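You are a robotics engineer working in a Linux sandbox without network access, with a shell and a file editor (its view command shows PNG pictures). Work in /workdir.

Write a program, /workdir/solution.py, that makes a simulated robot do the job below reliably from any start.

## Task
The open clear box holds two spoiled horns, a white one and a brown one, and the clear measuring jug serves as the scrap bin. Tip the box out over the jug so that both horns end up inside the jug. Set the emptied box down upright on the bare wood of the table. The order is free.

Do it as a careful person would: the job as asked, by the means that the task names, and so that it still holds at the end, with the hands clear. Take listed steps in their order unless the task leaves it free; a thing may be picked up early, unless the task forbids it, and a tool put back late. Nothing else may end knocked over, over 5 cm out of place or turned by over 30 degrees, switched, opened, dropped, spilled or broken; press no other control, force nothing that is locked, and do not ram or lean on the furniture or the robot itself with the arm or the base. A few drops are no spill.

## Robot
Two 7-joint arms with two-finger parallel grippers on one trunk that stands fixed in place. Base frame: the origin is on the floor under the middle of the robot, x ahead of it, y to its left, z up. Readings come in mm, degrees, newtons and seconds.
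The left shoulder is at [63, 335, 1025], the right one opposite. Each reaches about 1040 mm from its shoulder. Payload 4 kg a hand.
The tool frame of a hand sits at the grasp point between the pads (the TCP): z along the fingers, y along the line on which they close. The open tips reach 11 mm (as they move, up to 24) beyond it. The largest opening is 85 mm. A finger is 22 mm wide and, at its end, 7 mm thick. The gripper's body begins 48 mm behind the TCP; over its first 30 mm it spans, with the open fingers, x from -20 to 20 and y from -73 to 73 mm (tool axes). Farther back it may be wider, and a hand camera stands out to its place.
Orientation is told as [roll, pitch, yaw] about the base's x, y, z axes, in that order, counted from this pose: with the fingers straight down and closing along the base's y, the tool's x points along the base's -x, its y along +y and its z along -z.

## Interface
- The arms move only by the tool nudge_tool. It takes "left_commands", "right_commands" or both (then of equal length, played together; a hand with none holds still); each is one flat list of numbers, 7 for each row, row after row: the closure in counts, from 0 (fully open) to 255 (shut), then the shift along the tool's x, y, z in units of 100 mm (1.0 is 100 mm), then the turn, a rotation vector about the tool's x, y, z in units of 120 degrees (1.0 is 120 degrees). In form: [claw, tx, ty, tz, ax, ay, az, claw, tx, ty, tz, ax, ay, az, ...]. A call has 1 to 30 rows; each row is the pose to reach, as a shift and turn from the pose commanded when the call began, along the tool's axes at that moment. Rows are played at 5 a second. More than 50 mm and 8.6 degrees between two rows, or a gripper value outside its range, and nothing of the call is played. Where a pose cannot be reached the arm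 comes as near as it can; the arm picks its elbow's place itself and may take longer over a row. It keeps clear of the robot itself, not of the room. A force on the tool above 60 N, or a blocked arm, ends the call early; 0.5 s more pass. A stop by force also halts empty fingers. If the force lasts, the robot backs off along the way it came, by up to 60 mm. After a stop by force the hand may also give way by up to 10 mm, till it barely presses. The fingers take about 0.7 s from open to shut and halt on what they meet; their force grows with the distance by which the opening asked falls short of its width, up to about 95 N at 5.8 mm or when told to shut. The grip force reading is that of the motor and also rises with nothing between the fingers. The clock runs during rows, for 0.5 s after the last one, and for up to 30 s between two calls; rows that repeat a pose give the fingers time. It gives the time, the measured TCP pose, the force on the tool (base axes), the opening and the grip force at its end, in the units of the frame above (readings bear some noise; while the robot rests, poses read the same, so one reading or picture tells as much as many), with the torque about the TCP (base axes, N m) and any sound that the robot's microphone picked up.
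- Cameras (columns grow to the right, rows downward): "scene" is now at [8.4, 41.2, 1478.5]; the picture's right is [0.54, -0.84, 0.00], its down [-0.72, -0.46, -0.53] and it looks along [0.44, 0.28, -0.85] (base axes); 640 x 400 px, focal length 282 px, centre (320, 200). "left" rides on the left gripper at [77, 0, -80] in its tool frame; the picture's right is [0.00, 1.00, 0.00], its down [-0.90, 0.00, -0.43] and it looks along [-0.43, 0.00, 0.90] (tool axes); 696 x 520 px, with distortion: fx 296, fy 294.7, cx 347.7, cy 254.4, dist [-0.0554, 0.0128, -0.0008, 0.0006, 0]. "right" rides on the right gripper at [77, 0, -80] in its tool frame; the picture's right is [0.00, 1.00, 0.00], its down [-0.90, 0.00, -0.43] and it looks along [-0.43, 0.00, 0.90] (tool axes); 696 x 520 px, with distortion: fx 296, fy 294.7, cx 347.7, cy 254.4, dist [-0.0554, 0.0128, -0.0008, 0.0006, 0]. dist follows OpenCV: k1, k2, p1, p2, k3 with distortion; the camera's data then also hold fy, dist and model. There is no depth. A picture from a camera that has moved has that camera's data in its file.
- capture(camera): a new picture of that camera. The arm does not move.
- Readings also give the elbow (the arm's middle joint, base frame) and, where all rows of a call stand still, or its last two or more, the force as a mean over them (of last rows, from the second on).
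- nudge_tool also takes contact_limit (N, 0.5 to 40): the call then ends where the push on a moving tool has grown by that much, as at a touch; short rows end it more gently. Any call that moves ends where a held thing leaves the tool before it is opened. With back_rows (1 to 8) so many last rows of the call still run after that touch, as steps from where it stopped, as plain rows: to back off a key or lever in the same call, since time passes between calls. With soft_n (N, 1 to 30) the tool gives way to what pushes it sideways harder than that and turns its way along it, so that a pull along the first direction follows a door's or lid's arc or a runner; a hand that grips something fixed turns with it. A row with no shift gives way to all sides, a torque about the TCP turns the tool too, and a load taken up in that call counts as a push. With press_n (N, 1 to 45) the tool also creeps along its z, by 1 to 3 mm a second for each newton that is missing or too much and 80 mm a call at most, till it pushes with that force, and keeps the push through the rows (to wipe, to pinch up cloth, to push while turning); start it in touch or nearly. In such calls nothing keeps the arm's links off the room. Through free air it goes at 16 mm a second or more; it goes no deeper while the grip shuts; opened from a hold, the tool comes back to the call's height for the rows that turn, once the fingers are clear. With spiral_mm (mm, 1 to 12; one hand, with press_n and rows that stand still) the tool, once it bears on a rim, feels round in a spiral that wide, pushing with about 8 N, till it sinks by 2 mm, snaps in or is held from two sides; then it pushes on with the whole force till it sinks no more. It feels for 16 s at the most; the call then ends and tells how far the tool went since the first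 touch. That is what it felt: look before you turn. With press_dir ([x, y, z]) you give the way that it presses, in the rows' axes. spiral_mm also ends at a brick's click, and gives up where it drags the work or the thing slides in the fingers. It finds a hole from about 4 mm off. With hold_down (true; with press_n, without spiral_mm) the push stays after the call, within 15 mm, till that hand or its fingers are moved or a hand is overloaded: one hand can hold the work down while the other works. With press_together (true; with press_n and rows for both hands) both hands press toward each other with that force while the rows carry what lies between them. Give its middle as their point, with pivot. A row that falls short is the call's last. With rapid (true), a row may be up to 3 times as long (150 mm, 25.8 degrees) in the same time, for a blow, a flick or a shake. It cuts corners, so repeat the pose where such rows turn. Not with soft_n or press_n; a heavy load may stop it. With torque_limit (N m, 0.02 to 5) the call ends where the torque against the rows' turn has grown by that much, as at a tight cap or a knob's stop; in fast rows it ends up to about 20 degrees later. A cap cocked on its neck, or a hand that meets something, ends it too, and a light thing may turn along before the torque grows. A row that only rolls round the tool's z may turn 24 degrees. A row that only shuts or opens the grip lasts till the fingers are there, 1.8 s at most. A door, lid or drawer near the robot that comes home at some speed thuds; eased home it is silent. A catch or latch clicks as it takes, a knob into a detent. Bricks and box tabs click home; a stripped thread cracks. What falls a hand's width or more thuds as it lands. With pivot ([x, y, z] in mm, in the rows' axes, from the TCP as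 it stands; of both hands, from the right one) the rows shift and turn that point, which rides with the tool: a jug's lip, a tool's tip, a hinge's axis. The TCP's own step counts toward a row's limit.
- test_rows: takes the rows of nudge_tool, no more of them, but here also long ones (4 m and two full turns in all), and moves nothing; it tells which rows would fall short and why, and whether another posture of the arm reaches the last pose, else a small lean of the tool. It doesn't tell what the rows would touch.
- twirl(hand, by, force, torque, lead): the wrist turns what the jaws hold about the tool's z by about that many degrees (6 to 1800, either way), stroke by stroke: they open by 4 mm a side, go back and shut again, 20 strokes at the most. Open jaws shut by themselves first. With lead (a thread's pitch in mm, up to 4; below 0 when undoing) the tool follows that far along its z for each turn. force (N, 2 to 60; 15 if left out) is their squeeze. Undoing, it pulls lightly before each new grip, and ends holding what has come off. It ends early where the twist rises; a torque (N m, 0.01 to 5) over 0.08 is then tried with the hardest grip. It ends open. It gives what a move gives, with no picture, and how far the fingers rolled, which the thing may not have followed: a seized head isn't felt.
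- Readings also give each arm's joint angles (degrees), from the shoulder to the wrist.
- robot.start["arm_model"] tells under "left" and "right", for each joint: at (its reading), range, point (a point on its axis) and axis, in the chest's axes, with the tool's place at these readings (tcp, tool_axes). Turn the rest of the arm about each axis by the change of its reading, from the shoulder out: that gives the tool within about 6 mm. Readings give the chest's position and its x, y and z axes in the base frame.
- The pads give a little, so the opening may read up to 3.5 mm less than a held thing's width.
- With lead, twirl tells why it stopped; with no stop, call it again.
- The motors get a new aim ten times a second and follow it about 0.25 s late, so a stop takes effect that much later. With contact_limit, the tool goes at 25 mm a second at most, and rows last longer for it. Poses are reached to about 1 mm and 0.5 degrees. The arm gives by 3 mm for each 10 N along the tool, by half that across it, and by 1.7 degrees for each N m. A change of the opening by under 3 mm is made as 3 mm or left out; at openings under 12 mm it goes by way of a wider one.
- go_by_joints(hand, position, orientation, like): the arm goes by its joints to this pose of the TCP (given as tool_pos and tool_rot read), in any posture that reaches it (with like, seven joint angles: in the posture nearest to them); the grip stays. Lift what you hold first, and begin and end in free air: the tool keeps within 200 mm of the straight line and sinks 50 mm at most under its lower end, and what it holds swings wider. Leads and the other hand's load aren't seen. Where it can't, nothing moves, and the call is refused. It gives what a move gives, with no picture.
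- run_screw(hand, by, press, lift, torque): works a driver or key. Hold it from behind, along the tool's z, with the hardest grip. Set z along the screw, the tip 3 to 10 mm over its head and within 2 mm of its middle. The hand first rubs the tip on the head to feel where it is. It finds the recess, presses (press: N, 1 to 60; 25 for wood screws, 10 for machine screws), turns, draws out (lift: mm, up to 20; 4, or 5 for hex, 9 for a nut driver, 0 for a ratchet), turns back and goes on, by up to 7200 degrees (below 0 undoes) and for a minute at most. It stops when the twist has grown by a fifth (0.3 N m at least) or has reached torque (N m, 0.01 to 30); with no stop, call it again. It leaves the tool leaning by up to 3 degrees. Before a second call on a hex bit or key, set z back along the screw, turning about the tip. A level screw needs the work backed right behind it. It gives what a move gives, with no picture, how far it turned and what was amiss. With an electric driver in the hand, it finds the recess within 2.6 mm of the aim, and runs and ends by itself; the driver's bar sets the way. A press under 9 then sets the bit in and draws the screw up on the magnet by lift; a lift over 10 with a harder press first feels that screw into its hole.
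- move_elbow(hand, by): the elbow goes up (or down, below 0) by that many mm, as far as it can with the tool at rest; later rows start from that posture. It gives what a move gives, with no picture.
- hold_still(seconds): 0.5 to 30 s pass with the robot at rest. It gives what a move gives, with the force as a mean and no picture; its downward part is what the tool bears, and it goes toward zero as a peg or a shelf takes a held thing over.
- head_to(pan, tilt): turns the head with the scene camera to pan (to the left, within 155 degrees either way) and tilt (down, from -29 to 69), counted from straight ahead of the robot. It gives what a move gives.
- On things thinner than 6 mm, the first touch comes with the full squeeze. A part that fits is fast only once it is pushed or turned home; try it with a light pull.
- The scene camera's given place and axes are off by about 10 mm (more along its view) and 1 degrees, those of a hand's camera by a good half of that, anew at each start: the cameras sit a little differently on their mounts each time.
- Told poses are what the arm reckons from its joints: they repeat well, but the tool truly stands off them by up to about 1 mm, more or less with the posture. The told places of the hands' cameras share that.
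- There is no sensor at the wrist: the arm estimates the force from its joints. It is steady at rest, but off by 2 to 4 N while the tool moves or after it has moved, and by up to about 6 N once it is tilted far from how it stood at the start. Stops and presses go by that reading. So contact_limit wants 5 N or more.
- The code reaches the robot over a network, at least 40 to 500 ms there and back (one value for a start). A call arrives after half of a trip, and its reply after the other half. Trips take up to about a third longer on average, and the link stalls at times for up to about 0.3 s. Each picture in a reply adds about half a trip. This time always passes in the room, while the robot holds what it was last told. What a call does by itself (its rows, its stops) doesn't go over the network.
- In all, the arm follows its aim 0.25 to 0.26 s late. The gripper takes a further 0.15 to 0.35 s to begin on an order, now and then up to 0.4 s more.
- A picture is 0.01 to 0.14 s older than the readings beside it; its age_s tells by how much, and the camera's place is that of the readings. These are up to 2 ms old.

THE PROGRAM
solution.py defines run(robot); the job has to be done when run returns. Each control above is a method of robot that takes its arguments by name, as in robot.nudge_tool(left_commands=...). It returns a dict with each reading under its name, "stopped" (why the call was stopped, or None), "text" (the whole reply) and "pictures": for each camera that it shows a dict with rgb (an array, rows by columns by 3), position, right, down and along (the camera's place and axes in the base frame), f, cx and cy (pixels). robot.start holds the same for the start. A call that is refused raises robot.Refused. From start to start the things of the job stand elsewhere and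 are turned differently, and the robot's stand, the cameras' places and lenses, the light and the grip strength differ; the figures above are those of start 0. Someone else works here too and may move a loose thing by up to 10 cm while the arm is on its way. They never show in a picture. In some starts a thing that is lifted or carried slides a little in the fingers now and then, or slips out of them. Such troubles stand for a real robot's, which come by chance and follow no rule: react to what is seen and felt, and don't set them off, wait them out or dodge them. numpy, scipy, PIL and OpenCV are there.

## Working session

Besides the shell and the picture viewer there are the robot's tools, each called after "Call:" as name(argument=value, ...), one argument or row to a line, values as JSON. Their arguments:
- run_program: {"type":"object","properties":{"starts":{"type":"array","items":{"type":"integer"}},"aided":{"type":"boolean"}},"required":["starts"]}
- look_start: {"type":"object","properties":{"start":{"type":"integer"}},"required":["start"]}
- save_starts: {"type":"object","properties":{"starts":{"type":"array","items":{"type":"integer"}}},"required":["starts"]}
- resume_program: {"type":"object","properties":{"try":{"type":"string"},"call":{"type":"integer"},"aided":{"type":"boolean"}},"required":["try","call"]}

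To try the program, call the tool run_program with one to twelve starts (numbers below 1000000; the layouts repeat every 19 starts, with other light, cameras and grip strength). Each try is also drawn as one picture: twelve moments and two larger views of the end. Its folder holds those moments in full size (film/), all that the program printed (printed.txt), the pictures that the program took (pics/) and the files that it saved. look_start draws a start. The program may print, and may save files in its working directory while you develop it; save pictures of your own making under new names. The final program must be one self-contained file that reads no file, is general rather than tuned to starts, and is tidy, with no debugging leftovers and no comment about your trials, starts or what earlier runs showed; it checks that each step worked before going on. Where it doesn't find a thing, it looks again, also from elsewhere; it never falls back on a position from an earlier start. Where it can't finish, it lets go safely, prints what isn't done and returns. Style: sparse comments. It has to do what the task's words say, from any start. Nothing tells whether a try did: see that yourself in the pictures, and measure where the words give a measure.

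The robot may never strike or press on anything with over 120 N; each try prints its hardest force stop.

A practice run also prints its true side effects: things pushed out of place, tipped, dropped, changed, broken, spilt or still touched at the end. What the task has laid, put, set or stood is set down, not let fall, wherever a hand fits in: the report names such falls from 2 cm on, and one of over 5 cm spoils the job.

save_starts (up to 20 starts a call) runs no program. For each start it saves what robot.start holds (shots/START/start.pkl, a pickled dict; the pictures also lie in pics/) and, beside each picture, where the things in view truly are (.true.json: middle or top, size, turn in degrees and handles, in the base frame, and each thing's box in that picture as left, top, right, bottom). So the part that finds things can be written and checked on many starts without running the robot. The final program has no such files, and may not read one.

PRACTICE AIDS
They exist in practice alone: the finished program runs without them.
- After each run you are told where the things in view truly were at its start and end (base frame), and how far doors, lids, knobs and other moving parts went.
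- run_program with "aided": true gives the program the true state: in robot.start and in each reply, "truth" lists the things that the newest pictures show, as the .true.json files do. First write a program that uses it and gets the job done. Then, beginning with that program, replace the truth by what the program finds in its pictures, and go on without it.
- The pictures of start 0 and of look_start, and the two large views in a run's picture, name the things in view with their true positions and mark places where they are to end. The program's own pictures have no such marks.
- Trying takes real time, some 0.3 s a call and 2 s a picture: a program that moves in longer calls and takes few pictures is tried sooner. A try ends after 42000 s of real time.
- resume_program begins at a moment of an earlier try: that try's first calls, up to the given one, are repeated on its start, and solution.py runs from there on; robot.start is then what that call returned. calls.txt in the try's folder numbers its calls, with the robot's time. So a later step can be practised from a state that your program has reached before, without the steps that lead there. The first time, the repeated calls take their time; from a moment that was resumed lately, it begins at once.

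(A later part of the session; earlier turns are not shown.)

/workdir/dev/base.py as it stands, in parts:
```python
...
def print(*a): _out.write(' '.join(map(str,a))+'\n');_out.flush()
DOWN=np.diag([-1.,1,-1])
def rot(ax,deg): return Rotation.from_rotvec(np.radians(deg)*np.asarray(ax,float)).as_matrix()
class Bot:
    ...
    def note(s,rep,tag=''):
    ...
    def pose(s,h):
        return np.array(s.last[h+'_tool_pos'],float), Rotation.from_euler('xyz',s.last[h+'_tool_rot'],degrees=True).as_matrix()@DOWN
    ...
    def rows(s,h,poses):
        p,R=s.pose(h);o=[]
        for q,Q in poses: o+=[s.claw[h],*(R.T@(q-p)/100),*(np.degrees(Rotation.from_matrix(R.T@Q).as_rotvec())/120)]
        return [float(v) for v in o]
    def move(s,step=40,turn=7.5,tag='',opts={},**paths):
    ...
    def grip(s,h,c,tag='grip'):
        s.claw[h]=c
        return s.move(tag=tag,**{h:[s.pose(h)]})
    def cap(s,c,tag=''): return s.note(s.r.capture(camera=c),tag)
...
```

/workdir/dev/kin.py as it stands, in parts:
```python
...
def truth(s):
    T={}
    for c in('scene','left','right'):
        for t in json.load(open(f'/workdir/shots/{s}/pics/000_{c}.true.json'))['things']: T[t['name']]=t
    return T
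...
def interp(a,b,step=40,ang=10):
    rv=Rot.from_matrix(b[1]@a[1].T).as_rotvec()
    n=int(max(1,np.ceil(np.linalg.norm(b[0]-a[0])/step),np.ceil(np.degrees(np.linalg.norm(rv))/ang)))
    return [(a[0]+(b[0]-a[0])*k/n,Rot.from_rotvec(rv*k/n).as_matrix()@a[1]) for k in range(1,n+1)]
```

```bash
cd /workdir; grep '^#T' runs/006_start18/out.txt | cut -c1-420 | sed -n '1p;4p;8p;11p'; for s in 18 10; do grep '^joints\|^!\|^#U' runs/006_start$s/out.txt | cut -c1-200; done
```

```text
#T -1 195 {'stopped': None, 'text': 'left hand would fall short: row 14, 15, 16, 17 (row 14: joint 4 at its end (1 is at the shoulder); short by 12.0 mm and 4.0 degrees; another posture of the arm reaches the last pose)', 'left hand would fall short': 'row 14, 15, 16, 17 (row 14: joint 4 at its end (1 is at the shoulder); short by 12.0 mm and 4.0 degrees; another posture of the arm reaches the last pose)', 'truth': [
#T -1 240 {'stopped': None, 'text': 'left hand would fall short: row 14, 15, 16, 17 (row 14: joint 4 at its end (1 is at the shoulder); short by 25.0 mm and 9.0 degrees; another posture of the arm reaches the last pose)', 'left hand would fall short': 'row 14, 15, 16, 17 (row 14: joint 4 at its end (1 is at the shoulder); short by 25.0 mm and 9.0 degrees; another posture of the arm reaches the last pose)', 'truth': [
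#T 1 30 {'stopped': None, 'text': 'left hand would fall short: row 13, 14, 15, 16, 17 (row 13: joint 6 at its end (1 is at the shoulder); short by 26.0 mm and 10.0 degrees; no clear posture reaches the last pose from here; it does with the tool turned by [14.0, 8.0, 25.0] degrees about the base axes)', 'left hand would fall short': 'row 13, 14, 15, 16, 17 (row 13: joint 6 at its end (1 is at the shoulder); short by 2
#T 1 75 {'stopped': None, 'text': 'every row is in reach', 'every row is in reach': '', 'truth': [{'name': 'left horn', 'centre': [601.0, 27.0, 786.0], 'size': [37.0, 44.0, 62.0], 'yaw': -85.0, 'tilt': 0, 'foot_top_z': [755.0, 817.0]}, {'name': 'measuring jug', 'centre': [528.0, 425.0, 824.0], 'size': [173.0, 120.0, 145.0], 'yaw': 46.0, 'tilt': 0, 'foot_top_z': [751.0, 896.0], 'handles': [[584.0, 483.0, 831.0]]}, {'n
joints right 6.4 [-56.1, 11.2, -14.4, 66.1, 2.7, 103.2, 162.7] [330.1, -600.4, 1199.5]
joints left 18.6 [24.7, 31.6, 3.0, 42.4, -1.8, 105.9, 67.6] [539.4, 119.6, 1159.9]
!MOVED grip 46.0 left horn [602.0, 26.0, 786.0] -86.0 -> [597.0, 20.0, 787.0] -86.0 L [604.6, -83.7, 786.8] R [330.1, -600.0, 1199.8]
!MOVED grip 46.0 painted horn [607.0, -42.0, 787.0] -86.0 -> [604.0, -46.0, 788.0] -85.0 L [604.6, -83.7, 786.8] R [330.1, -600.0, 1199.8]
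!MOVED grip 46.0 food box [601.0, -9.0, 782.0] -86.0 -> [593.0, -12.0, 782.0] -82.0 L [604.6, -83.7, 786.8] R [330.1, -600.0, 1199.8]
!INHAND shut 46.0 [-10. -71.  10.] -82.0 0 10.8
#U 75 every row is in reach
!MOVED tip110 64.5 measuring jug [528.0, 425.0, 824.0] 46.0 -> [528.0, 430.0, 824.0] 44.0 L [517.4, 422.4, 1059.9] R [330.2, -600.1, 1199.7]
!HEARD tip110 ['heard: thud'] thud
joints right 6.1 [-54.5, 11.1, -12.4, 66.0, 2.5, 103.4, 162.9] [329.7, -600.6, 1200.2]
joints left 12.0 [26.3, 31.8, 7.2, 42.3, -4.2, 106.3, 68.7] [539.8, 120.0, 1159.6]
!MOVED grip 39.7 left horn [576.0, 4.0, 787.0] -87.0 -> [571.0, -1.0, 788.0] -84.0 L [576.3, -107.3, 788.0] R [329.9, -600.0, 1199.9]
!MOVED grip 39.7 painted horn [579.0, -66.0, 788.0] -87.0 -> [575.0, -68.0, 789.0] -83.0 L [576.3, -107.3, 788.0] R [329.9, -600.0, 1199.9]
!MOVED grip 39.7 food box [574.0, -32.0, 783.0] -87.0 -> [568.0, -35.0, 783.0] -84.0 L [576.3, -107.3, 788.0] R [329.9, -600.0, 1199.9]
!INHAND shut 39.7 [-10. -72.  10.] -84.0 0 10.8
#U 75 every row is in reach
!HEARD tip110 ['heard: thud'] thud
!INHAND back 67.8 [ -6. -74.   7.] -102.0 8 8.8
!INHAND grip 76.6 [ -7. -73.  14.] -86.0 0 24.0
```

```bash
cd /workdir; cat > dev/exp5.py <<'E'
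V=lambda *a:np.array(a,float)
def rpy(R): return [float(a) for a in Rotation.from_matrix(R@DOWN.T).as_euler('xyz',degrees=True)]
def run(robot):
    b=Bot(robot)
    def joints(h,pose,like): b.note(robot.go_by_joints(hand=h,position=[float(a) for a in pose[0]],orientation=rpy(pose[1]),like=like))
    joints('right',(V(330,-600,1200),rot(Z,-60)@DOWN),[-45,10,0,75,0,95,150])
    joints('left',(V(540,0,1100),rot(Y,-20)@rot(Z,180)@DOWN),[45,30,10,60,0,70,-40]);b.cap('left')
    home=np.array(b.truth['food box']['centre']);hy=b.truth['food box']['yaw']
    def state():
        t=b.truth['food box'];return np.array(t['centre']),t['yaw'],t['tilt']
    for lean,off,depth,x in SWEEP:
        box=b.truth['food box'];bc=np.array(box['centre']);bc[2]=box['foot_top_z'][1];B=rot(Z,box['yaw']%180);c0,y0,_=state()
        R=B@rot(Y,-6.5)@rot(X,-lean)@rot(Z,90)@DOWN;p=bc+B@V(x,off,-depth)
        def rel(dz=0):
            c,y,t=state();d=B.T@(c-c0)-[0,0,dz];return f"[{d[0]:.0f} {d[1]:.0f} {d[2]:.0f} y{(y-y0+90)%180-90:.0f} t{t} w{b.last['left_grip_width']}]"
        b.claw['left']=185
        b.move(left=[(p-R[:,2]*70,R)],tag='pre')
        b.move(left=[(p,R)],step=15,tag='in',opts=dict(contact_limit=12));o=rel()+str(b.last['stopped'])[:4]
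        b.grip('left',255);o+=rel()
        b.move(left=[(p+Z*35,R)],step=15,tag='lift');o+=rel(35)
        b.move(left=[(p+Z*90,R),(p+[-40,30,90],R),(p+[30,0,90],R),(p+Z*35,R)]*3,step=35,tag='w');o+=rel(35)
        d=(home-c0)*[1,1,0];Q=rot(Z,(hy-y0+90)%180-90);p=bc+d+Q@(p-bc);R=Q@R
        b.move(left=[(p+Z*10,R)],tag='down')
        b.move(left=[(p,R)],step=5,tag='down',opts=dict(contact_limit=12))
        b.grip('left',185)
        b.move(left=[(p-R[:,2]*70,R)],tag='out')
        print('#',lean,off,depth,x,o,state()[2])
SWEEP=[(0,0,25,-76),(0,6,25,-76),(0,10,25,-76),(0,0,21,-76),(0,0,29,-76),(0,0,25,-80),(10,0,25,-76),(15,0,25,-76),(15,4,25,-76),(15,-4,25,-76),(15,-8,25,-76),(20,0,25,-76),(20,-4,25,-76),(20,-8,25,-76),(25,-4,25,-76),(25,-8,25,-76),(25,-4,28,-76),(30,-6,26,-76)]
E
cat dev/base.py dev/exp5.py > solution.py
```

```text
(no output)
```

Call:
run_program(
  starts=[10,5],
  aided=true,
)

```text
start 10: the program ran to its end; ended at 358 s after 180 calls; force stops 0; side effects: none; picture: runs/007_start10/film.png
truly, at the start (base frame, mm): left horn middle [576.0, 4.0, 787.0], turned -87.0 degrees; measuring jug middle [502.0, 378.0, 825.0], turned -40.0 degrees; painted horn middle [580.0, -65.0, 788.0], turned -87.0 degrees; food box middle [574.0, -32.0, 783.0], turned -87.0 degrees; craft table top [870.0, -15.0, 753.0], turned -87.0 degrees
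truly, at the end (base frame, mm): left horn middle [577.0, 11.0, 787.0], turned 142.0 degrees; measuring jug middle [502.0, 378.0, 825.0], turned -40.0 degrees; painted horn middle [569.0, -19.0, 788.0], turned -128.0 degrees; food box middle [580.0, -38.0, 783.0], turned -90.0 degrees; craft table top [870.0, -15.0, 753.0], turned -87.0 degrees; green bowl middle [860.0, -81.0, 786.0], turned -87.0 degrees; white bowl middle [835.0, 72.0, 786.0], turned -87.0 degrees; cutting mat middle [933.0, -6.0, 754.0], turned -87.0 degrees; ceramic tile middle [831.0, -408.0, 756.0], turned -82.0 degrees; plastic lump middle [958.0, 14.0, 760.0]

start 5: the program ran to its end; ended at 338 s after 181 calls; force stops 0; side effects: none; picture: runs/007_start5/film.png
truly, at the start (base frame, mm): left horn middle [573.0, 14.0, 789.0], turned -84.0 degrees; measuring jug middle [596.0, 249.0, 826.0], turned -76.0 degrees; painted horn middle [580.0, -55.0, 790.0], turned -84.0 degrees; food box middle [573.0, -22.0, 784.0], turned -84.0 degrees; craft table top [868.0, 8.0, 754.0], turned -84.0 degrees
truly, at the end (base frame, mm): left horn middle [566.0, 20.0, 789.0], turned -114.0 degrees; measuring jug middle [596.0, 249.0, 826.0], turned -76.0 degrees; painted horn middle [562.0, -24.0, 790.0], turned -104.0 degrees; food box middle [575.0, -29.0, 784.0], turned -83.0 degrees; craft table top [868.0, 8.0, 754.0], turned -84.0 degrees; green bowl middle [858.0, -60.0, 787.0], turned -84.0 degrees; white bowl middle [826.0, 94.0, 787.0], turned -84.0 degrees; cutting mat middle [931.0, 19.0, 755.0], turned -84.0 degrees; ceramic tile middle [846.0, -386.0, 758.0], turned -79.0 degrees; plastic lump middle [954.0, 40.0, 762.0]
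```

```bash
cd /workdir; for s in 10 5; do grep '^#\|!HE' runs/007_start$s/out.txt | cut -c1-200 | sed 's/-0 /0 /g'; done
```

```text
# 0 0 25 -76 [0 0 0 y0 t0 w23.6]None[-1 0 0 y0 t0 w5.2][0 -1 -5 y0 t2 w5.2][0 -26 51 y0 t2 w5.6] 0
# 0 6 25 -76 [0 0 0 y0 t0 w22.8]None[-1 2 0 y1 t1 w4.8][-1 0 -3 y0 t2 w4.8][-1 1 -1 y0 t1 w4.8] 0
# 0 10 25 -76 [0 0 0 y0 t0 w22.8]None[-2 4 2 y3 t2 w6.4][-1 7 -8 y4 t4 w6.4][-1 7 -4 y4 t3 w6.4] 0
# 0 0 21 -76 [0 0 0 y0 t0 w22.8]None[0 1 0 y0 t0 w5.6][-1 0 -2 y0 t1 w5.6][0 -21 54 y0 t1 w5.6] 0
# 0 0 29 -76 [0 0 0 y0 t0 w22.8]None[-2 -1 0 y0 t0 w4.4][-1 -1 -2 y0 t0 w4.8][-1 -27 52 y0 t2 w4.8] 0
# 0 0 25 -80 [0 0 0 y0 t0 w22.8]None[-4 0 0 y0 t0 w5.2][-5 -1 -1 y0 t1 w5.2][-3 -23 53 y0 t2 w5.2] 0
# 10 0 25 -76 [0 0 0 y0 t0 w22.8]None[0 0 0 y0 t0 w5.2][-1 -2 -1 y0 t1 w5.2][-1 -2 -1 y0 t1 w5.2] 0
# 15 0 25 -76 [0 0 0 y0 t0 w22.8]None[-1 0 0 y0 t0 w5.2][-1 2 -1 y1 t1 w5.2][-2 -1 -3 y-1 t3 w5.2] 0
# 15 4 25 -76 [0 0 0 y0 t0 w22.8]None[-1 6 0 y4 t1 w6.8][-1 5 1 y4 t1 w6.8][0 5 0 y3 t2 w6.8] 0
# 15 -4 25 -76 [0 0 0 y0 t0 w22.8]None[-1 -8 0 y-5 t0 w6.4][-1 -6 -4 y-4 t2 w6.4][-2 -3 -4 y-2 t3 w5.2] 0
# 15 -8 25 -76 [0 0 0 y0 t0 w22.8]None[-2 -14 1 y-9 t1 w8.0][0 -12 -5 y-8 t3 w8.0][-1 -12 -1 y-7 t2 w7.2] 0
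# 20 0 25 -76 [0 0 0 y0 t0 w23.2]None[-1 2 0 y1 t0 w7.2][-1 3 -3 y2 t1 w7.2][-2 0 1 y2 t4 w6.0] 0
# 20 -4 25 -76 [0 0 0 y0 t0 w22.8]None[-3 -7 1 y-4 t1 w6.8][-2 -5 -7 y-3 t3 w6.8][-2 -7 -3 y-1 t7 w5.2] 0
# 20 -8 25 -76 [-1 -1 0 y0 t0 w22.8]None[-3 -15 0 y-10 t0 w8.4][-2 -13 -4 y-9 t1 w8.4][-1 -10 -3 y-2 t12 w5.2] 0
# 25 -4 25 -76 [0 0 0 y0 t0 w22.8]None[-5 -1 0 y0 t1 w9.6][-3 0 -4 y1 t3 w9.2][-2 -3 0 y1 t9 w5.6] 0
# 25 -8 25 -76 [-1 -1 0 y1 t0 w22.8]None[-3 -9 1 y-3 t1 w9.6][-3 -6 -5 y-2 t3 w9.6][-2 -11 -4 y-2 t12 w5.2] 0
# 25 -4 28 -76 [0 0 0 y0 t0 w22.8]None[-5 -1 0 y0 t0 w10.8][2 -4 -35 y-2 t0 w10.0][2 -8 -33 y-3 t2 w8.4] 0
# 30 -6 26 -76 [-1 0 0 y1 t0 w22.8]None[-6 -1 0 y-1 t0 w13.2][-4 -2 -2 y0 t4 w11.6][-4 -3 1 y1 t10 w8.8] 0
# 0 0 25 -76 [0 0 0 y0 t0 w23.3]None[-3 0 0 y0 t0 w5.3][-2 -1 -1 y0 t1 w5.3][-4 -27 55 y0 t1 w5.3] 0
# 0 6 25 -76 [0 0 0 y0 t0 w22.8]None[-3 1 1 y1 t1 w5.3][-2 0 -6 y1 t3 w4.8][-3 1 -3 y0 t2 w4.8] 0
# 0 10 25 -76 [0 0 0 y0 t0 w22.8]None[-4 1 1 y1 t1 w7.9][-3 9 -9 y6 t4 w7.2][-3 7 -4 y6 t3 w7.2] 0
# 0 0 21 -76 [0 0 0 y0 t0 w23.3]None[-1 0 0 y0 t0 w5.5][-1 -1 -3 y0 t1 w5.5][-4 -24 54 y0 t1 w5.5] 0
# 0 0 29 -76 [0 0 0 y0 t0 w22.8]None[-3 -1 0 y0 t0 w4.3][-3 -1 1 y0 t0 w4.3][-5 -28 54 y0 t1 w4.3] 0
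# 0 0 25 -80 [0 0 0 y0 t0 w22.8]None[-7 0 0 y0 t0 w5.3][-6 0 -1 y0 t1 w5.3][-5 -22 54 y0 t1 w5.3] 0
# 10 0 25 -76 [0 0 0 y0 t0 w22.8]None[-2 0 0 y0 t0 w5.3][-2 0 0 y0 t1 w5.3][-2 1 0 y0 t1 w5.3] 0
# 15 0 25 -76 [0 0 0 y0 t0 w22.8]None[-3 -1 0 y0 t0 w5.3][-2 2 0 y0 t1 w5.3][-3 0 0 y0 t1 w5.3] 0
# 15 4 25 -76 [0 0 0 y0 t0 w22.8]None[-2 6 1 y3 t0 w6.5][-2 6 2 y3 t1 w6.5][-2 5 1 y3 t1 w6.5] 0
# 15 -4 25 -76 [0 0 0 y0 t0 w22.8]None[-5 -9 1 y-8 t1 w6.7][-3 -7 -5 y-6 t3 w6.7][-3 -7 -2 y-6 t2 w6.7] 0
# 15 -8 25 -76 [-1 0 0 y0 t0 w23.3]None[-4 -14 1 y-9 t1 w7.7][-2 -12 -2 y-8 t2 w7.7][-4 -12 0 y-8 t2 w7.7] 0
# 20 0 25 -76 [0 0 0 y0 t0 w24.0]None[-3 2 0 y2 t0 w7.7][-4 3 -1 y2 t1 w7.7][-3 3 -1 y3 t1 w7.7] 0
# 20 -4 25 -76 [0 0 0 y0 t0 w23.5]None[-3 -9 0 y-5 t0 w7.2][-4 -5 -6 y-4 t2 w7.2][-4 -6 -4 y-4 t2 w7.2] 0
# 20 -8 25 -76 [-1 -1 0 y1 t0 w23.3]None[-4 -14 0 y-8 t0 w7.7][-3 -11 -5 y-7 t2 w7.7][-3 -12 -3 y-7 t2 w7.7] 0
# 25 -4 25 -76 [0 0 0 y0 t0 w24.0]None[-5 -3 0 y-1 t0 w10.1][-5 -2 -4 y0 t3 w9.6][-6 -2 -3 y-1 t3 w9.1] 0
# 25 -8 25 -76 [-2 -1 0 y2 t0 w23.5]None[-6 -6 0 y-1 t0 w10.1][-5 -5 -3 y0 t3 w9.1][-6 -6 -3 y0 t3 w9.1] 0
# 25 -4 28 -76 [0 0 0 y0 t0 w23.3]None[-5 -1 0 y-2 t0 w10.3][-6 0 -4 y-1 t2 w10.3][-6 -1 -3 y-1 t2 w10.3] 0
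# 30 -6 26 -76 [-1 0 0 y1 t0 w24.0]None[-6 -1 0 y1 t0 w13.2][-6 -2 -5 y0 t2 w12.5][-6 -1 -5 y1 t3 w12.0] 0
```

```bash
cd /workdir; python3 - <<'E'
import sys; sys.path.insert(0,'dev')
from kin import *
L=[]
for s in range(19):
    T=truth(s);j=T['measuring jug'];b=T['food box'];ja=np.radians(j['yaw'])
    L.append((s,b['centre'][0],b['centre'][1],b['foot_top_z'][1],b['yaw']%180,round(j['centre'][0]-16.5*np.cos(ja)),round(j['centre'][1]-16.5*np.sin(ja)),j['foot_top_z'][1]))
open('dev/layouts.py','w').write('LAY='+repr([tuple(float(x) for x in l) for l in L])+'\n')
s=open('dev/exp5.py').read()
s=s.replace("R=B@rot(Y,-6.5)@rot(X,-lean)@rot(Z,90)@DOWN;p=bc+B@V(x,off,-depth)","R=B@rot(X,-6.5)@rot(Y,-lean)@DOWN;p=bc+B@V(off,x,-depth)")
s=s.replace("rot(Y,-20)@rot(Z,180)@DOWN),[45,30,10,60,0,70,-40]","rot(Z,90)@DOWN),[45,30,10,60,0,90,50]")
s=s.replace("*3,step=35,tag='w');o+=rel(35)","*3,step=35,tag='w');o+=rel(35);b.move(left=[(p+Z*90,R),(p+[-40,30,90],R),(p+[30,0,90],R),(p+Z*35,R)]*5,step=35,tag='w');o+=rel(35)")
s=s[:s.index('SWEEP=[')]+"SWEEP=[(0,-38,25,39),(0,-44,25,39),(0,0,25,39),(0,-20,25,39),(15,-38,25,39),(-15,-38,25,39),(0,-38,21,39),(0,-38,29,39)]\n"
s=s.replace("    home=","    reach(b,robot)\n    home=")
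s+='''
def reach(b,robot):
    if b.truth['food box']['centre'][1]>-30: return
    def tool(box,g): return box[0]+box[1]@g[0],box[1]@g[1]
    def pour_box(jc,az,th):
        R=rot(Z,az)@rot(Y,th)
        h=np.interp(th,[0,50,90],[25,22,9])+max(0,61*np.cos(np.radians(th))-7*np.sin(np.radians(th)))
        return jc-20*rot(Z,az)[:,0]+Z*h-R[:,0]*80,R
    E=lambda side,lean:(V(-75,0,-25),rot(Y,-6.5)@rot(X,-lean)@rot(Z,90*side)@DOWN)
    opts={'far':(0,E(1,10),75,range(60,151,15)),'nearturn':(180,E(1,0),75,range(60,151,15)),'near':(180,E(-1,-10),255,range(195,286,15)),'side':(0,(V(-38,39,-25),rot(X,-6.5)@DOWN),75,range(60,151,15))}
    for s,bx,by,bz,yaw,jx,jy,jz in LAY:
        o=f'#R {s:.0f} ({bx:.0f},{by:.0f}) ({jx:.0f},{jy:.0f})'
        for name,(turn,g,az0,azs) in opts.items():
            p,R=tool((V(bx,by,bz),rot(Z,yaw+turn)),g);o+=' '+name+':'
            path=[(p-R[:,2]*85,R),(p,R),(p+Z*25,R)]
            if name=='nearturn': path+=[tool((V(bx,by+40,bz+170),rot(Z,yaw+turn+a)),g) for a in(0,60,120)]
            if 'every' not in robot.test_rows(left_commands=b.rows('left',path))['text']: o+='X';continue
            for az in azs:
                rep=robot.test_rows(left_commands=b.rows('left',path+[tool(pour_box(V(jx,jy,jz),az0+(az-az0)*t/120,t),g) for t in range(0,121,10)]))
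                t=rep['text'];o+='+' if 'every' in t else t[t.index('joint')+6] if 'joint' in t else '?'
        print(o)
'''
open('dev/exp6.py','w').write(s)
E
cat dev/base.py dev/layouts.py dev/exp6.py > solution.py
```

```text
(no output)
```

Call:
run_program(
  starts=[10,5],
  aided=true,
)

```text
start 10: the program ran to its end; ended at 325 s after 673 calls; force stops 0; side effects: none; picture: runs/008_start10/film.png
truly, at the start (base frame, mm): left horn middle [576.0, 4.0, 787.0], turned -87.0 degrees; measuring jug middle [502.0, 378.0, 825.0], turned -40.0 degrees; painted horn middle [580.0, -65.0, 788.0], turned -87.0 degrees; food box middle [574.0, -32.0, 783.0], turned -87.0 degrees; craft table top [870.0, -15.0, 753.0], turned -87.0 degrees
truly, at the end (base frame, mm): left horn middle [568.0, 20.0, 787.0], turned -81.0 degrees; measuring jug middle [502.0, 378.0, 825.0], turned -40.0 degrees; painted horn middle [581.0, -12.0, 788.0], turned -80.0 degrees; food box middle [574.0, -32.0, 783.0], turned -87.0 degrees; craft table top [870.0, -15.0, 753.0], turned -87.0 degrees; green bowl middle [860.0, -81.0, 786.0], turned -87.0 degrees; white bowl middle [835.0, 72.0, 786.0], turned -87.0 degrees; cutting mat middle [933.0, -6.0, 754.0], turned -87.0 degrees; plastic lump middle [958.0, 14.0, 760.0]

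start 5: the program ran to its end; ended at 249 s after 107 calls; force stops 0; side effects: none; picture: runs/008_start5/film.png
truly, at the start (base frame, mm): left horn middle [573.0, 14.0, 789.0], turned -84.0 degrees; measuring jug middle [596.0, 249.0, 826.0], turned -76.0 degrees; painted horn middle [580.0, -55.0, 790.0], turned -84.0 degrees; food box middle [573.0, -22.0, 784.0], turned -84.0 degrees; craft table top [868.0, 8.0, 754.0], turned -84.0 degrees
truly, at the end (base frame, mm): left horn middle [558.0, 23.0, 789.0], turned -87.0 degrees; measuring jug middle [596.0, 249.0, 826.0], turned -76.0 degrees; painted horn middle [577.0, -44.0, 790.0], turned -82.0 degrees; food box middle [572.0, -23.0, 784.0], turned -84.0 degrees; craft table top [868.0, 8.0, 754.0], turned -84.0 degrees; green bowl middle [858.0, -60.0, 787.0], turned -84.0 degrees; white bowl middle [826.0, 94.0, 787.0], turned -84.0 degrees; cutting mat middle [931.0, 19.0, 755.0], turned -84.0 degrees; plastic lump middle [954.0, 40.0, 762.0]
```

```bash
cd /workdir; for s in 10 5; do grep '^#\|!HE' runs/008_start$s/out.txt | cut -c1-200 | sed 's/-0 /0 /g'; done
```

```text
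#R 0 (589,-52) (531,143) far:+++++44 nearturn:++++++4 near:++++++6 side:++++++4
#R 1 (575,-135) (548,204) far:X nearturn:+++++++ near:+++++++ side:+++++++
#R 2 (586,-139) (580,231) far:X nearturn:+++++++ near:+++++++ side:+++++++
#R 3 (600,-58) (532,205) far:++++++4 nearturn:++++++4 near:4++++++ side:++++++4
#R 4 (538,-35) (439,159) far:++++444 nearturn:+++++44 near:4++++++ side:++++444
#R 5 (573,-22) (592,265) far:+++++++ nearturn:6++++++ near:+++++++ side:+++++++
#R 6 (524,-136) (496,177) far:+++++44 nearturn:++++++4 near:4++++++ side:+++++44
#R 7 (607,-29) (509,216) far:+++++44 nearturn:++++++4 near:4++++++ side:++++++4
#R 8 (557,-179) (620,136) far:X nearturn:+++++++ near:++++++6 side:+++++++
#R 9 (560,-41) (479,315) far:++++++4 nearturn:++++++4 near:44+++++ side:++++++4
#R 10 (574,-32) (489,389) far:+++++++ nearturn:6++++++ near:444++++ side:+++++++
#R 11 (637,-95) (601,144) far:X nearturn:+++++++ near:++++++6 side:+++++++
#R 12 (563,-94) (475,299) far:++++++4 nearturn:++++++4 near:44+++++ side:++++++4
#R 13 (563,-19) (476,252) far:+++++44 nearturn:++++++4 near:4++++++ side:+++++44
#R 14 (618,-46) (568,277) far:++++++4 nearturn:+++++++ near:2++++++ side:+++++++
#R 15 (578,-158) (551,46) far:X nearturn:+++++++ near:+++++66 side:+++++++
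#R 16 (581,-92) (620,293) far:+++++++ nearturn:6++++++ near:+++++++ side:+++++++
#R 17 (555,-149) (572,139) far:X nearturn:+++++++ near:++++++6 side:+++++++
#R 18 (600,-9) (517,413) far:+++++++ nearturn:6++++++ near:444++++ side:+++++++
# 0 -38 25 39 [0 0 0 y0 t0 w23.6]None[0 0 0 y0 t0 w5.2][0 1 0 y0 t1 w5.2][-2 0 1 y0 t0 w5.2][-1 1 0 y0 t1 w5.2] 0
# 0 -44 25 39 [0 0 0 y0 t0 w22.8]None[-2 -1 1 y-1 t2 w5.6][0 1 -4 y-1 t3 w5.6][-2 0 -1 y-1 t2 w5.6][-2 0 -2 y-1 t3 w5.2] 0
# 0 0 25 39 [0 0 0 y0 t0 w22.8]None[0 0 0 y0 t0 w5.2][0 1 -1 y0 t1 w5.2][0 -1 0 y0 t0 w5.2][-1 0 0 y0 t1 w5.2] 0
# 0 -20 25 39 [0 0 0 y0 t0 w22.8]None[0 -1 0 y0 t0 w5.2][-2 1 -1 y0 t1 w5.2][-1 0 -1 y0 t1 w5.2][-2 1 -2 y0 t1 w5.2] 0
# 15 -38 25 39 [0 0 0 y0 t0 w22.8]None[0 0 0 y0 t0 w5.6][-1 0 -1 y-1 t1 w5.6][-1 -1 1 y-1 t0 w5.6][-2 0 1 y0 t0 w5.6] 0
# -15 -38 25 39 [0 0 0 y0 t0 w22.8]None[-2 0 1 y-2 t1 w5.2][-4 0 -20 y-1 t12 w7.6][-5 -1 -19 y-2 t12 w7.6][-4 -2 -16 y-1 t14 w6.0] 0
# 0 -38 21 39 [0 0 0 y0 t0 w22.8]None[0 0 0 y0 t0 w5.6][-1 1 0 y0 t1 w5.6][-1 -1 0 y0 t1 w5.6][-1 0 0 y0 t1 w5.6] 0
# 0 -38 29 39 [0 0 0 y0 t0 w22.8]None[0 1 0 y0 t0 w4.8][1 1 -2 y0 t1 w4.8][0 1 -2 y0 t1 w4.8][0 0 -2 y0 t1 w4.8] 0
# 0 -38 25 39 [0 0 0 y0 t0 w23.3]None[0 1 0 y0 t0 w5.3][0 2 0 y0 t1 w5.3][1 0 0 y0 t0 w5.3][0 1 0 y0 t1 w5.3] 0
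# 0 -44 25 39 [0 0 0 y0 t0 w22.8]None[-3 -1 1 y-3 t2 w5.5][-3 0 -5 y-2 t3 w5.5][-3 0 0 y-2 t2 w5.5][-3 0 -2 y-2 t2 w5.5] 0
# 0 0 25 39 [0 0 0 y0 t0 w22.8]None[0 1 0 y0 t0 w5.3][0 1 0 y0 t1 w5.3][-1 0 2 y0 t0 w5.3][0 0 1 y0 t0 w5.3] 0
# 0 -20 25 39 [0 0 0 y0 t0 w22.8]None[0 1 0 y0 t0 w5.3][2 2 -1 y0 t1 w5.3][1 0 0 y0 t0 w5.3][2 2 0 y0 t1 w5.3] 0
# 15 -38 25 39 [0 0 0 y0 t0 w22.8]None[-1 1 0 y-1 t0 w5.5][-2 0 -1 y-2 t1 w6.0][-2 -1 0 y-2 t1 w6.0][-2 0 0 y-2 t1 w6.0] 0
# -15 -38 25 39 [0 0 0 y0 t0 w22.8]None[-1 0 1 y-1 t1 w5.3][-1 1 -2 y-2 t3 w5.3][-2 1 -1 y-1 t2 w5.3][-2 0 -1 y-1 t2 w5.3] 0
# 0 -38 21 39 [0 0 0 y0 t0 w22.8]None[0 1 0 y0 t0 w5.5][1 0 0 y0 t1 w5.5][0 1 1 y0 t0 w5.5][0 1 0 y0 t0 w5.5] 0
# 0 -38 29 39 [0 0 0 y0 t0 w22.8]None[0 1 0 y0 t0 w4.3][-1 1 -1 y0 t0 w4.3][-1 1 -1 y0 t0 w4.3][-1 0 -1 y0 t0 w4.3] 0
```

```bash
cd /workdir; ls; ls runs | tail -30; cat dev/base.py; cat dev/vis.py
```

```text
dev
pics
runs
shots
solution.py
start0
tab.py
002_start0
003_start0
004_start1
004_start10
004_start11
004_start18
004_start2
004_start3
004_start4
004_start5
004_start6
004_start7
004_start8
004_start9
005_start10
005_start11
005_start6
005_start9
006_start10
006_start18
007_start10
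007_start5
008_start10
008_start5
import numpy as np, pickle, cv2
from scipy.spatial.transform import Rotation
X,Y,Z=np.eye(3)
_out=open('out.txt','w')
def print(*a): _out.write(' '.join(map(str,a))+'\n');_out.flush()
DOWN=np.diag([-1.,1,-1])
def rot(ax,deg): return Rotation.from_rotvec(np.radians(deg)*np.asarray(ax,float)).as_matrix()
class Bot:
    def __init__(s,robot):
        s.r=robot; s.last=robot.start; s.claw={'left':0,'right':0}; s.log=[]; s.truth={}; s.held=False; s.rel=None
        s.note(robot.start,'start')
    def note(s,rep,tag=''):
        s.last={**s.last,**rep}
        for t in rep.get('truth') or []:
            o=s.truth.get(t['name'])
            if o and 'centre' in t and not (s.held and t['name'] in('food box','left horn','painted horn')) and np.linalg.norm(np.subtract(o['centre'],t['centre']))>4: print('!MOVED',tag,s.last['time'],t['name'],o['centre'],o['yaw'],'->',t['centre'],t['yaw'],'L',s.last['left_tool_pos'],'R',s.last['right_tool_pos'])
            s.truth[t['name']]=t
            if s.held and t['name']=='food box':
                p,R=s.pose('left');rel=R.T@(np.array(t['centre'])-p)
                if s.rel is None or np.linalg.norm(rel-s.rel)>2.5: print('!INHAND',tag,s.last['time'],rel.round(),t['yaw'],t['tilt'],s.last['left_grip_width']);s.rel=rel
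        if 'heard' in rep.get('text',''): print('!HEARD',tag,[l for l in rep['text'].split('\n') if 'heard' in l],rep.get('heard'))
        if rep.get('pictures'): s.log.append((tag,{**{k:v for k,v in s.last.items() if k not in('text','arm_model')},'all':dict(s.truth)}))
        if rep.get('stopped'): print('!STOPPED',tag,rep['stopped'])
        return rep
    def pose(s,h):
        return np.array(s.last[h+'_tool_pos'],float), Rotation.from_euler('xyz',s.last[h+'_tool_rot'],degrees=True).as_matrix()@DOWN
    def split(s,h,path,step,turn):
        out=[];a=s.pose(h)
        for b in path:
            rv=Rotation.from_matrix(b[1]@a[1].T).as_rotvec()
            n=int(max(1,np.ceil(np.linalg.norm(b[0]-a[0])/step),np.ceil(np.degrees(np.linalg.norm(rv))/turn)))
            out+=[(a[0]+(b[0]-a[0])*k/n,Rotation.from_rotvec(rv*k/n).as_matrix()@a[1]) for k in range(1,n+1)]
            a=b
        return out
    def rows(s,h,poses):
        p,R=s.pose(h);o=[]
        for q,Q in poses: o+=[s.claw[h],*(R.T@(q-p)/100),*(np.degrees(Rotation.from_matrix(R.T@Q).as_rotvec())/120)]
        return [float(v) for v in o]
    def move(s,step=40,turn=7.5,tag='',opts={},**paths):
        P={h:s.split(h,p,step,turn) for h,p in paths.items()}
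        n=max(len(p) for p in P.values())
        P={h:p+[p[-1]]*(n-len(p)) for h,p in P.items()}
        for i in range(0,n,20):
            if i and any(np.linalg.norm(s.pose(h)[0]-P[h][i-1][0])>8 for h in P): break
            rep=s.note(s.r.nudge_tool(**{h+'_commands':s.rows(h,p[i:i+20]) for h,p in P.items()},**opts),tag)
            if rep['stopped']: break
        for h in P:
            if np.linalg.norm(s.pose(h)[0]-P[h][-1][0])>5: print('!SHORT',tag,h,np.round(s.pose(h)[0]-P[h][-1][0]))
            p,R=s.pose(h)
            print(tag,h,'t',rep['time'],'err',np.round(p-P[h][-1][0],1),round(np.degrees(Rotation.from_matrix(R.T@P[h][-1][1]).magnitude()),1),'q',rep[h+'_joint angles'],'el',rep[h+'_elbow'],'F',rep[h+'_wrist_force'],'M',rep[h+'_moment'],'w',rep[h+'_grip_width'],rep[h+'_grasp_force'],list(rep.get('pictures') or []),[k for k in rep if 'sound' in k])
        return rep
    def grip(s,h,c,tag='grip'):
        s.claw[h]=c
        return s.move(tag=tag,**{h:[s.pose(h)]})
    def cap(s,c,tag=''): return s.note(s.r.capture(camera=c),tag)
    def dump(s): pickle.dump(s.log,open('log.pkl','wb'))
import numpy as np, cv2, pickle, time
from scipy.spatial.transform import Rotation
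from scipy.optimize import least_squares
X,Y,Z=np.eye(3)
def rot(ax,deg): return Rotation.from_rotvec(np.radians(deg)*np.asarray(ax,float)).as_matrix()
class View:
    def __init__(s,pic,mount=None):
        s.rgb=pic['rgb'];s.told_p=np.array(pic['position'],float)
        s.told_R=Rotation.from_matrix(np.c_[pic['right'],pic['down'],pic['along']]).as_matrix()
        s.K=np.array([[pic['f'],0,pic['cx']],[0,pic.get('fy',pic['f']),pic['cy']],[0,0,1.]])
        s.dist=np.array(pic.get('dist',np.zeros(5)),float)
        s.correct(np.zeros(6) if mount is None else mount)
    def correct(s,m):
        s.p=s.told_p+s.told_R@m[:3];s.R=s.told_R@Rotation.from_rotvec(np.radians(m[3:6])).as_matrix()
    def project(s,P):
        c=(P-s.p)@s.R;z=np.maximum(c[...,2],1e-3);x,y=c[...,0]/z,c[...,1]/z
        k1,k2,p1,p2,k3=s.dist;r=np.minimum(x*x+y*y,4);g=1+r*(k1+r*(k2+r*k3))
        return np.stack([s.K[0,0]*(x*g+2*p1*x*y+p2*(r+2*x*x))+s.K[0,2],s.K[1,1]*(y*g+p1*(r+2*y*y)+2*p2*x*y)+s.K[1,2]],-1)
    def local_rays(s,uv):
        n=cv2.undistortPoints(np.asarray(uv,np.float64).reshape(-1,1,2),s.K,s.dist).reshape(-1,2)
        n=np.c_[n,np.ones(len(n))];return n/np.linalg.norm(n,axis=1)[:,None]
    def on_plane(s,uv,z):
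        d=s.local_rays(uv)@s.R.T;return s.p+d*((z-s.p[2])/d[:,2])[:,None]
def meet(p,a,q,b):
    w=q-p;ab=(a*b).sum(1);wa=(w*a).sum(-1);wb=(w*b).sum(-1);den=np.maximum(1-ab*ab,1e-6)
    s=(wa-ab*wb)/den;t=(ab*wa-wb)/den
    n=np.cross(a,b);n/=np.linalg.norm(n,axis=1)[:,None]+1e-9
    return (p+a*s[:,None]+q+b*t[:,None])/2,(w*n).sum(-1)/np.maximum(np.hypot(s,t),50),np.minimum(s,t)
def features(v):
    g=cv2.cvtColor(v.rgb,cv2.COLOR_RGB2GRAY)
    k,d=cv2.SIFT_create(2500,contrastThreshold=0.015,enable_precise_upscale=True).detectAndCompute(g,None)
    return v.local_rays([p.pt for p in k]),d
def calibrate(views,off=0):
    F=[features(v) for v in views];pairs=[]
    for i in range(len(views)):
        for j in range(i):
            m=cv2.BFMatcher().knnMatch(F[i][1],F[j][1],k=2)
            m=np.array([(a.queryIdx,a.trainIdx) for a,b in m if a.distance<.75*b.distance])
            if len(m)==0: continue
            a,b=F[i][0][m[:,0]],F[j][0][m[:,1]]
            P,e,s=meet(views[i].p,a@views[i].R.T,views[j].p,b@views[j].R.T)
            ok=(abs(e)<.05)&(s>150)&(s<1000)&(P[:,2]>600)&(P[:,2]<1000)
            pairs.append((i,j,a[ok],b[ok]))
    def tri(m):
        for v in views: v.correct(m)
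        o=[meet(views[i].p,a@views[i].R.T,views[j].p,b@views[j].R.T) for i,j,a,b in pairs]
        return np.vstack([x[0] for x in o]),np.concatenate([x[1] for x in o])*300
    m=np.zeros(6)
    for sc in(3,1,.4):
        m=least_squares(lambda m:np.r_[tri(m)[1],m/np.array([6,6,6,.6,.6,.6])*.5],m,loss='cauchy',f_scale=sc).x
    P,e=tri(m);P=P[abs(e)<.6]
    return m,P,e,[len(p[2]) for p in pairs]
def load(run):
    return pickle.load(open(f'/workdir/runs/{run}/log.pkl','rb'))
def get(log,tag,cam='left',k=-1):
    r=[d for t,d in log if t==tag and cam in d['pictures']];return r[k] if r else None
def sample(img,uv,border=0):
    return cv2.remap(img,uv[...,0].astype(np.float32),uv[...,1].astype(np.float32),cv2.INTER_LINEAR,borderMode=cv2.BORDER_CONSTANT,borderValue=border)
def free_mask(v):
    g=cv2.GaussianBlur(v.rgb.max(2),(0,0),1.5);h,w=g.shape
    dark=(g<0.3*np.percentile(g,75)).astype(np.uint8)
    n,lab=cv2.connectedComponents(dark)
    ids=np.unique(lab[-1]);m=np.isin(lab,ids[ids>0]);m[:int(.5*h)]=0
    m=cv2.dilate(cv2.morphologyEx(m.astype(np.uint8),cv2.MORPH_CLOSE,np.ones((21,21),np.uint8)),np.ones((11,11),np.uint8))
    m[:3]=m[-3:]=1;m[:,:3]=m[:,-3:]=1
    return m==0
def plane_matches(views,z,res=1.25):
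    xs,ys=np.arange(380,1150,res),np.arange(-550,700,res)
    G=np.dstack([*np.meshgrid(xs,ys,indexing='ij'),np.full((len(xs),len(ys)),z)])
    maps=[]
    for v in views:
        uv=v.project(G);g=np.log(v.rgb.astype(np.float32).mean(2)+8)
        o=cv2.GaussianBlur(sample(g,uv),(0,0),1.2);ok=sample(free_mask(v).astype(np.float32),uv)>.99
        hp=o-cv2.GaussianBlur(o,(0,0),5);hp/=np.sqrt(cv2.GaussianBlur(hp*hp,(0,0),10)+.01**2)
        maps.append((np.clip(128+45*hp,0,255).astype(np.uint8),cv2.erode(ok.astype(np.uint8),np.ones((31,31),np.uint8))))
    pairs=[]
    for i in range(len(views)):
        for j in range(i):
            (A,ma),(B,mb)=maps[i],maps[j]
            p=cv2.goodFeaturesToTrack(A,500,.08,14,mask=ma&mb,blockSize=15)
            if p is None: continue
            kw=dict(winSize=(25,25),maxLevel=1)
            q,ok,err=cv2.calcOpticalFlowPyrLK(A,B,p,None,**kw);r,ok2,_=cv2.calcOpticalFlowPyrLK(B,A,q,None,**kw)
            good=(ok&ok2).ravel().astype(bool)&(np.linalg.norm(r-p,axis=2).ravel()<.3)&(err.ravel()<20)
            if good.sum()<5: continue
            def rays(v,u): u=u[good,0];return v.local_rays(v.project(np.c_[xs[0]+u[:,1]*res,ys[0]+u[:,0]*res,np.full(len(u),z)]))
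            pairs.append((i,j,rays(views[i],p),rays(views[j],q)))
    return pairs
def adjust(views,pairs,m,scales,z=None):
    def tri(m):
        for v in views: v.correct(m)
        o=[meet(views[i].p,a@views[i].R.T,views[j].p,b@views[j].R.T) for i,j,a,b in pairs]
        return np.vstack([x[0] for x in o]),np.concatenate([x[1] for x in o])*300
    for sc in scales:
        m=least_squares(lambda m:np.r_[tri(m)[1],m/np.array([6,6,6,.6,.6,.6])*.5],m,loss='cauchy',f_scale=sc).x
    return (m,*tri(m))
def floor_of(zs):
    h,ed=np.histogram(zs,np.arange(600,1000,1.));h=np.convolve(h,[1,2,3,2,1],'same');zz=ed[np.argmax(h>.4*h.max())]+2
    for _ in range(3): zz=np.median(zs[abs(zs-zz)<4])
    return zz
```

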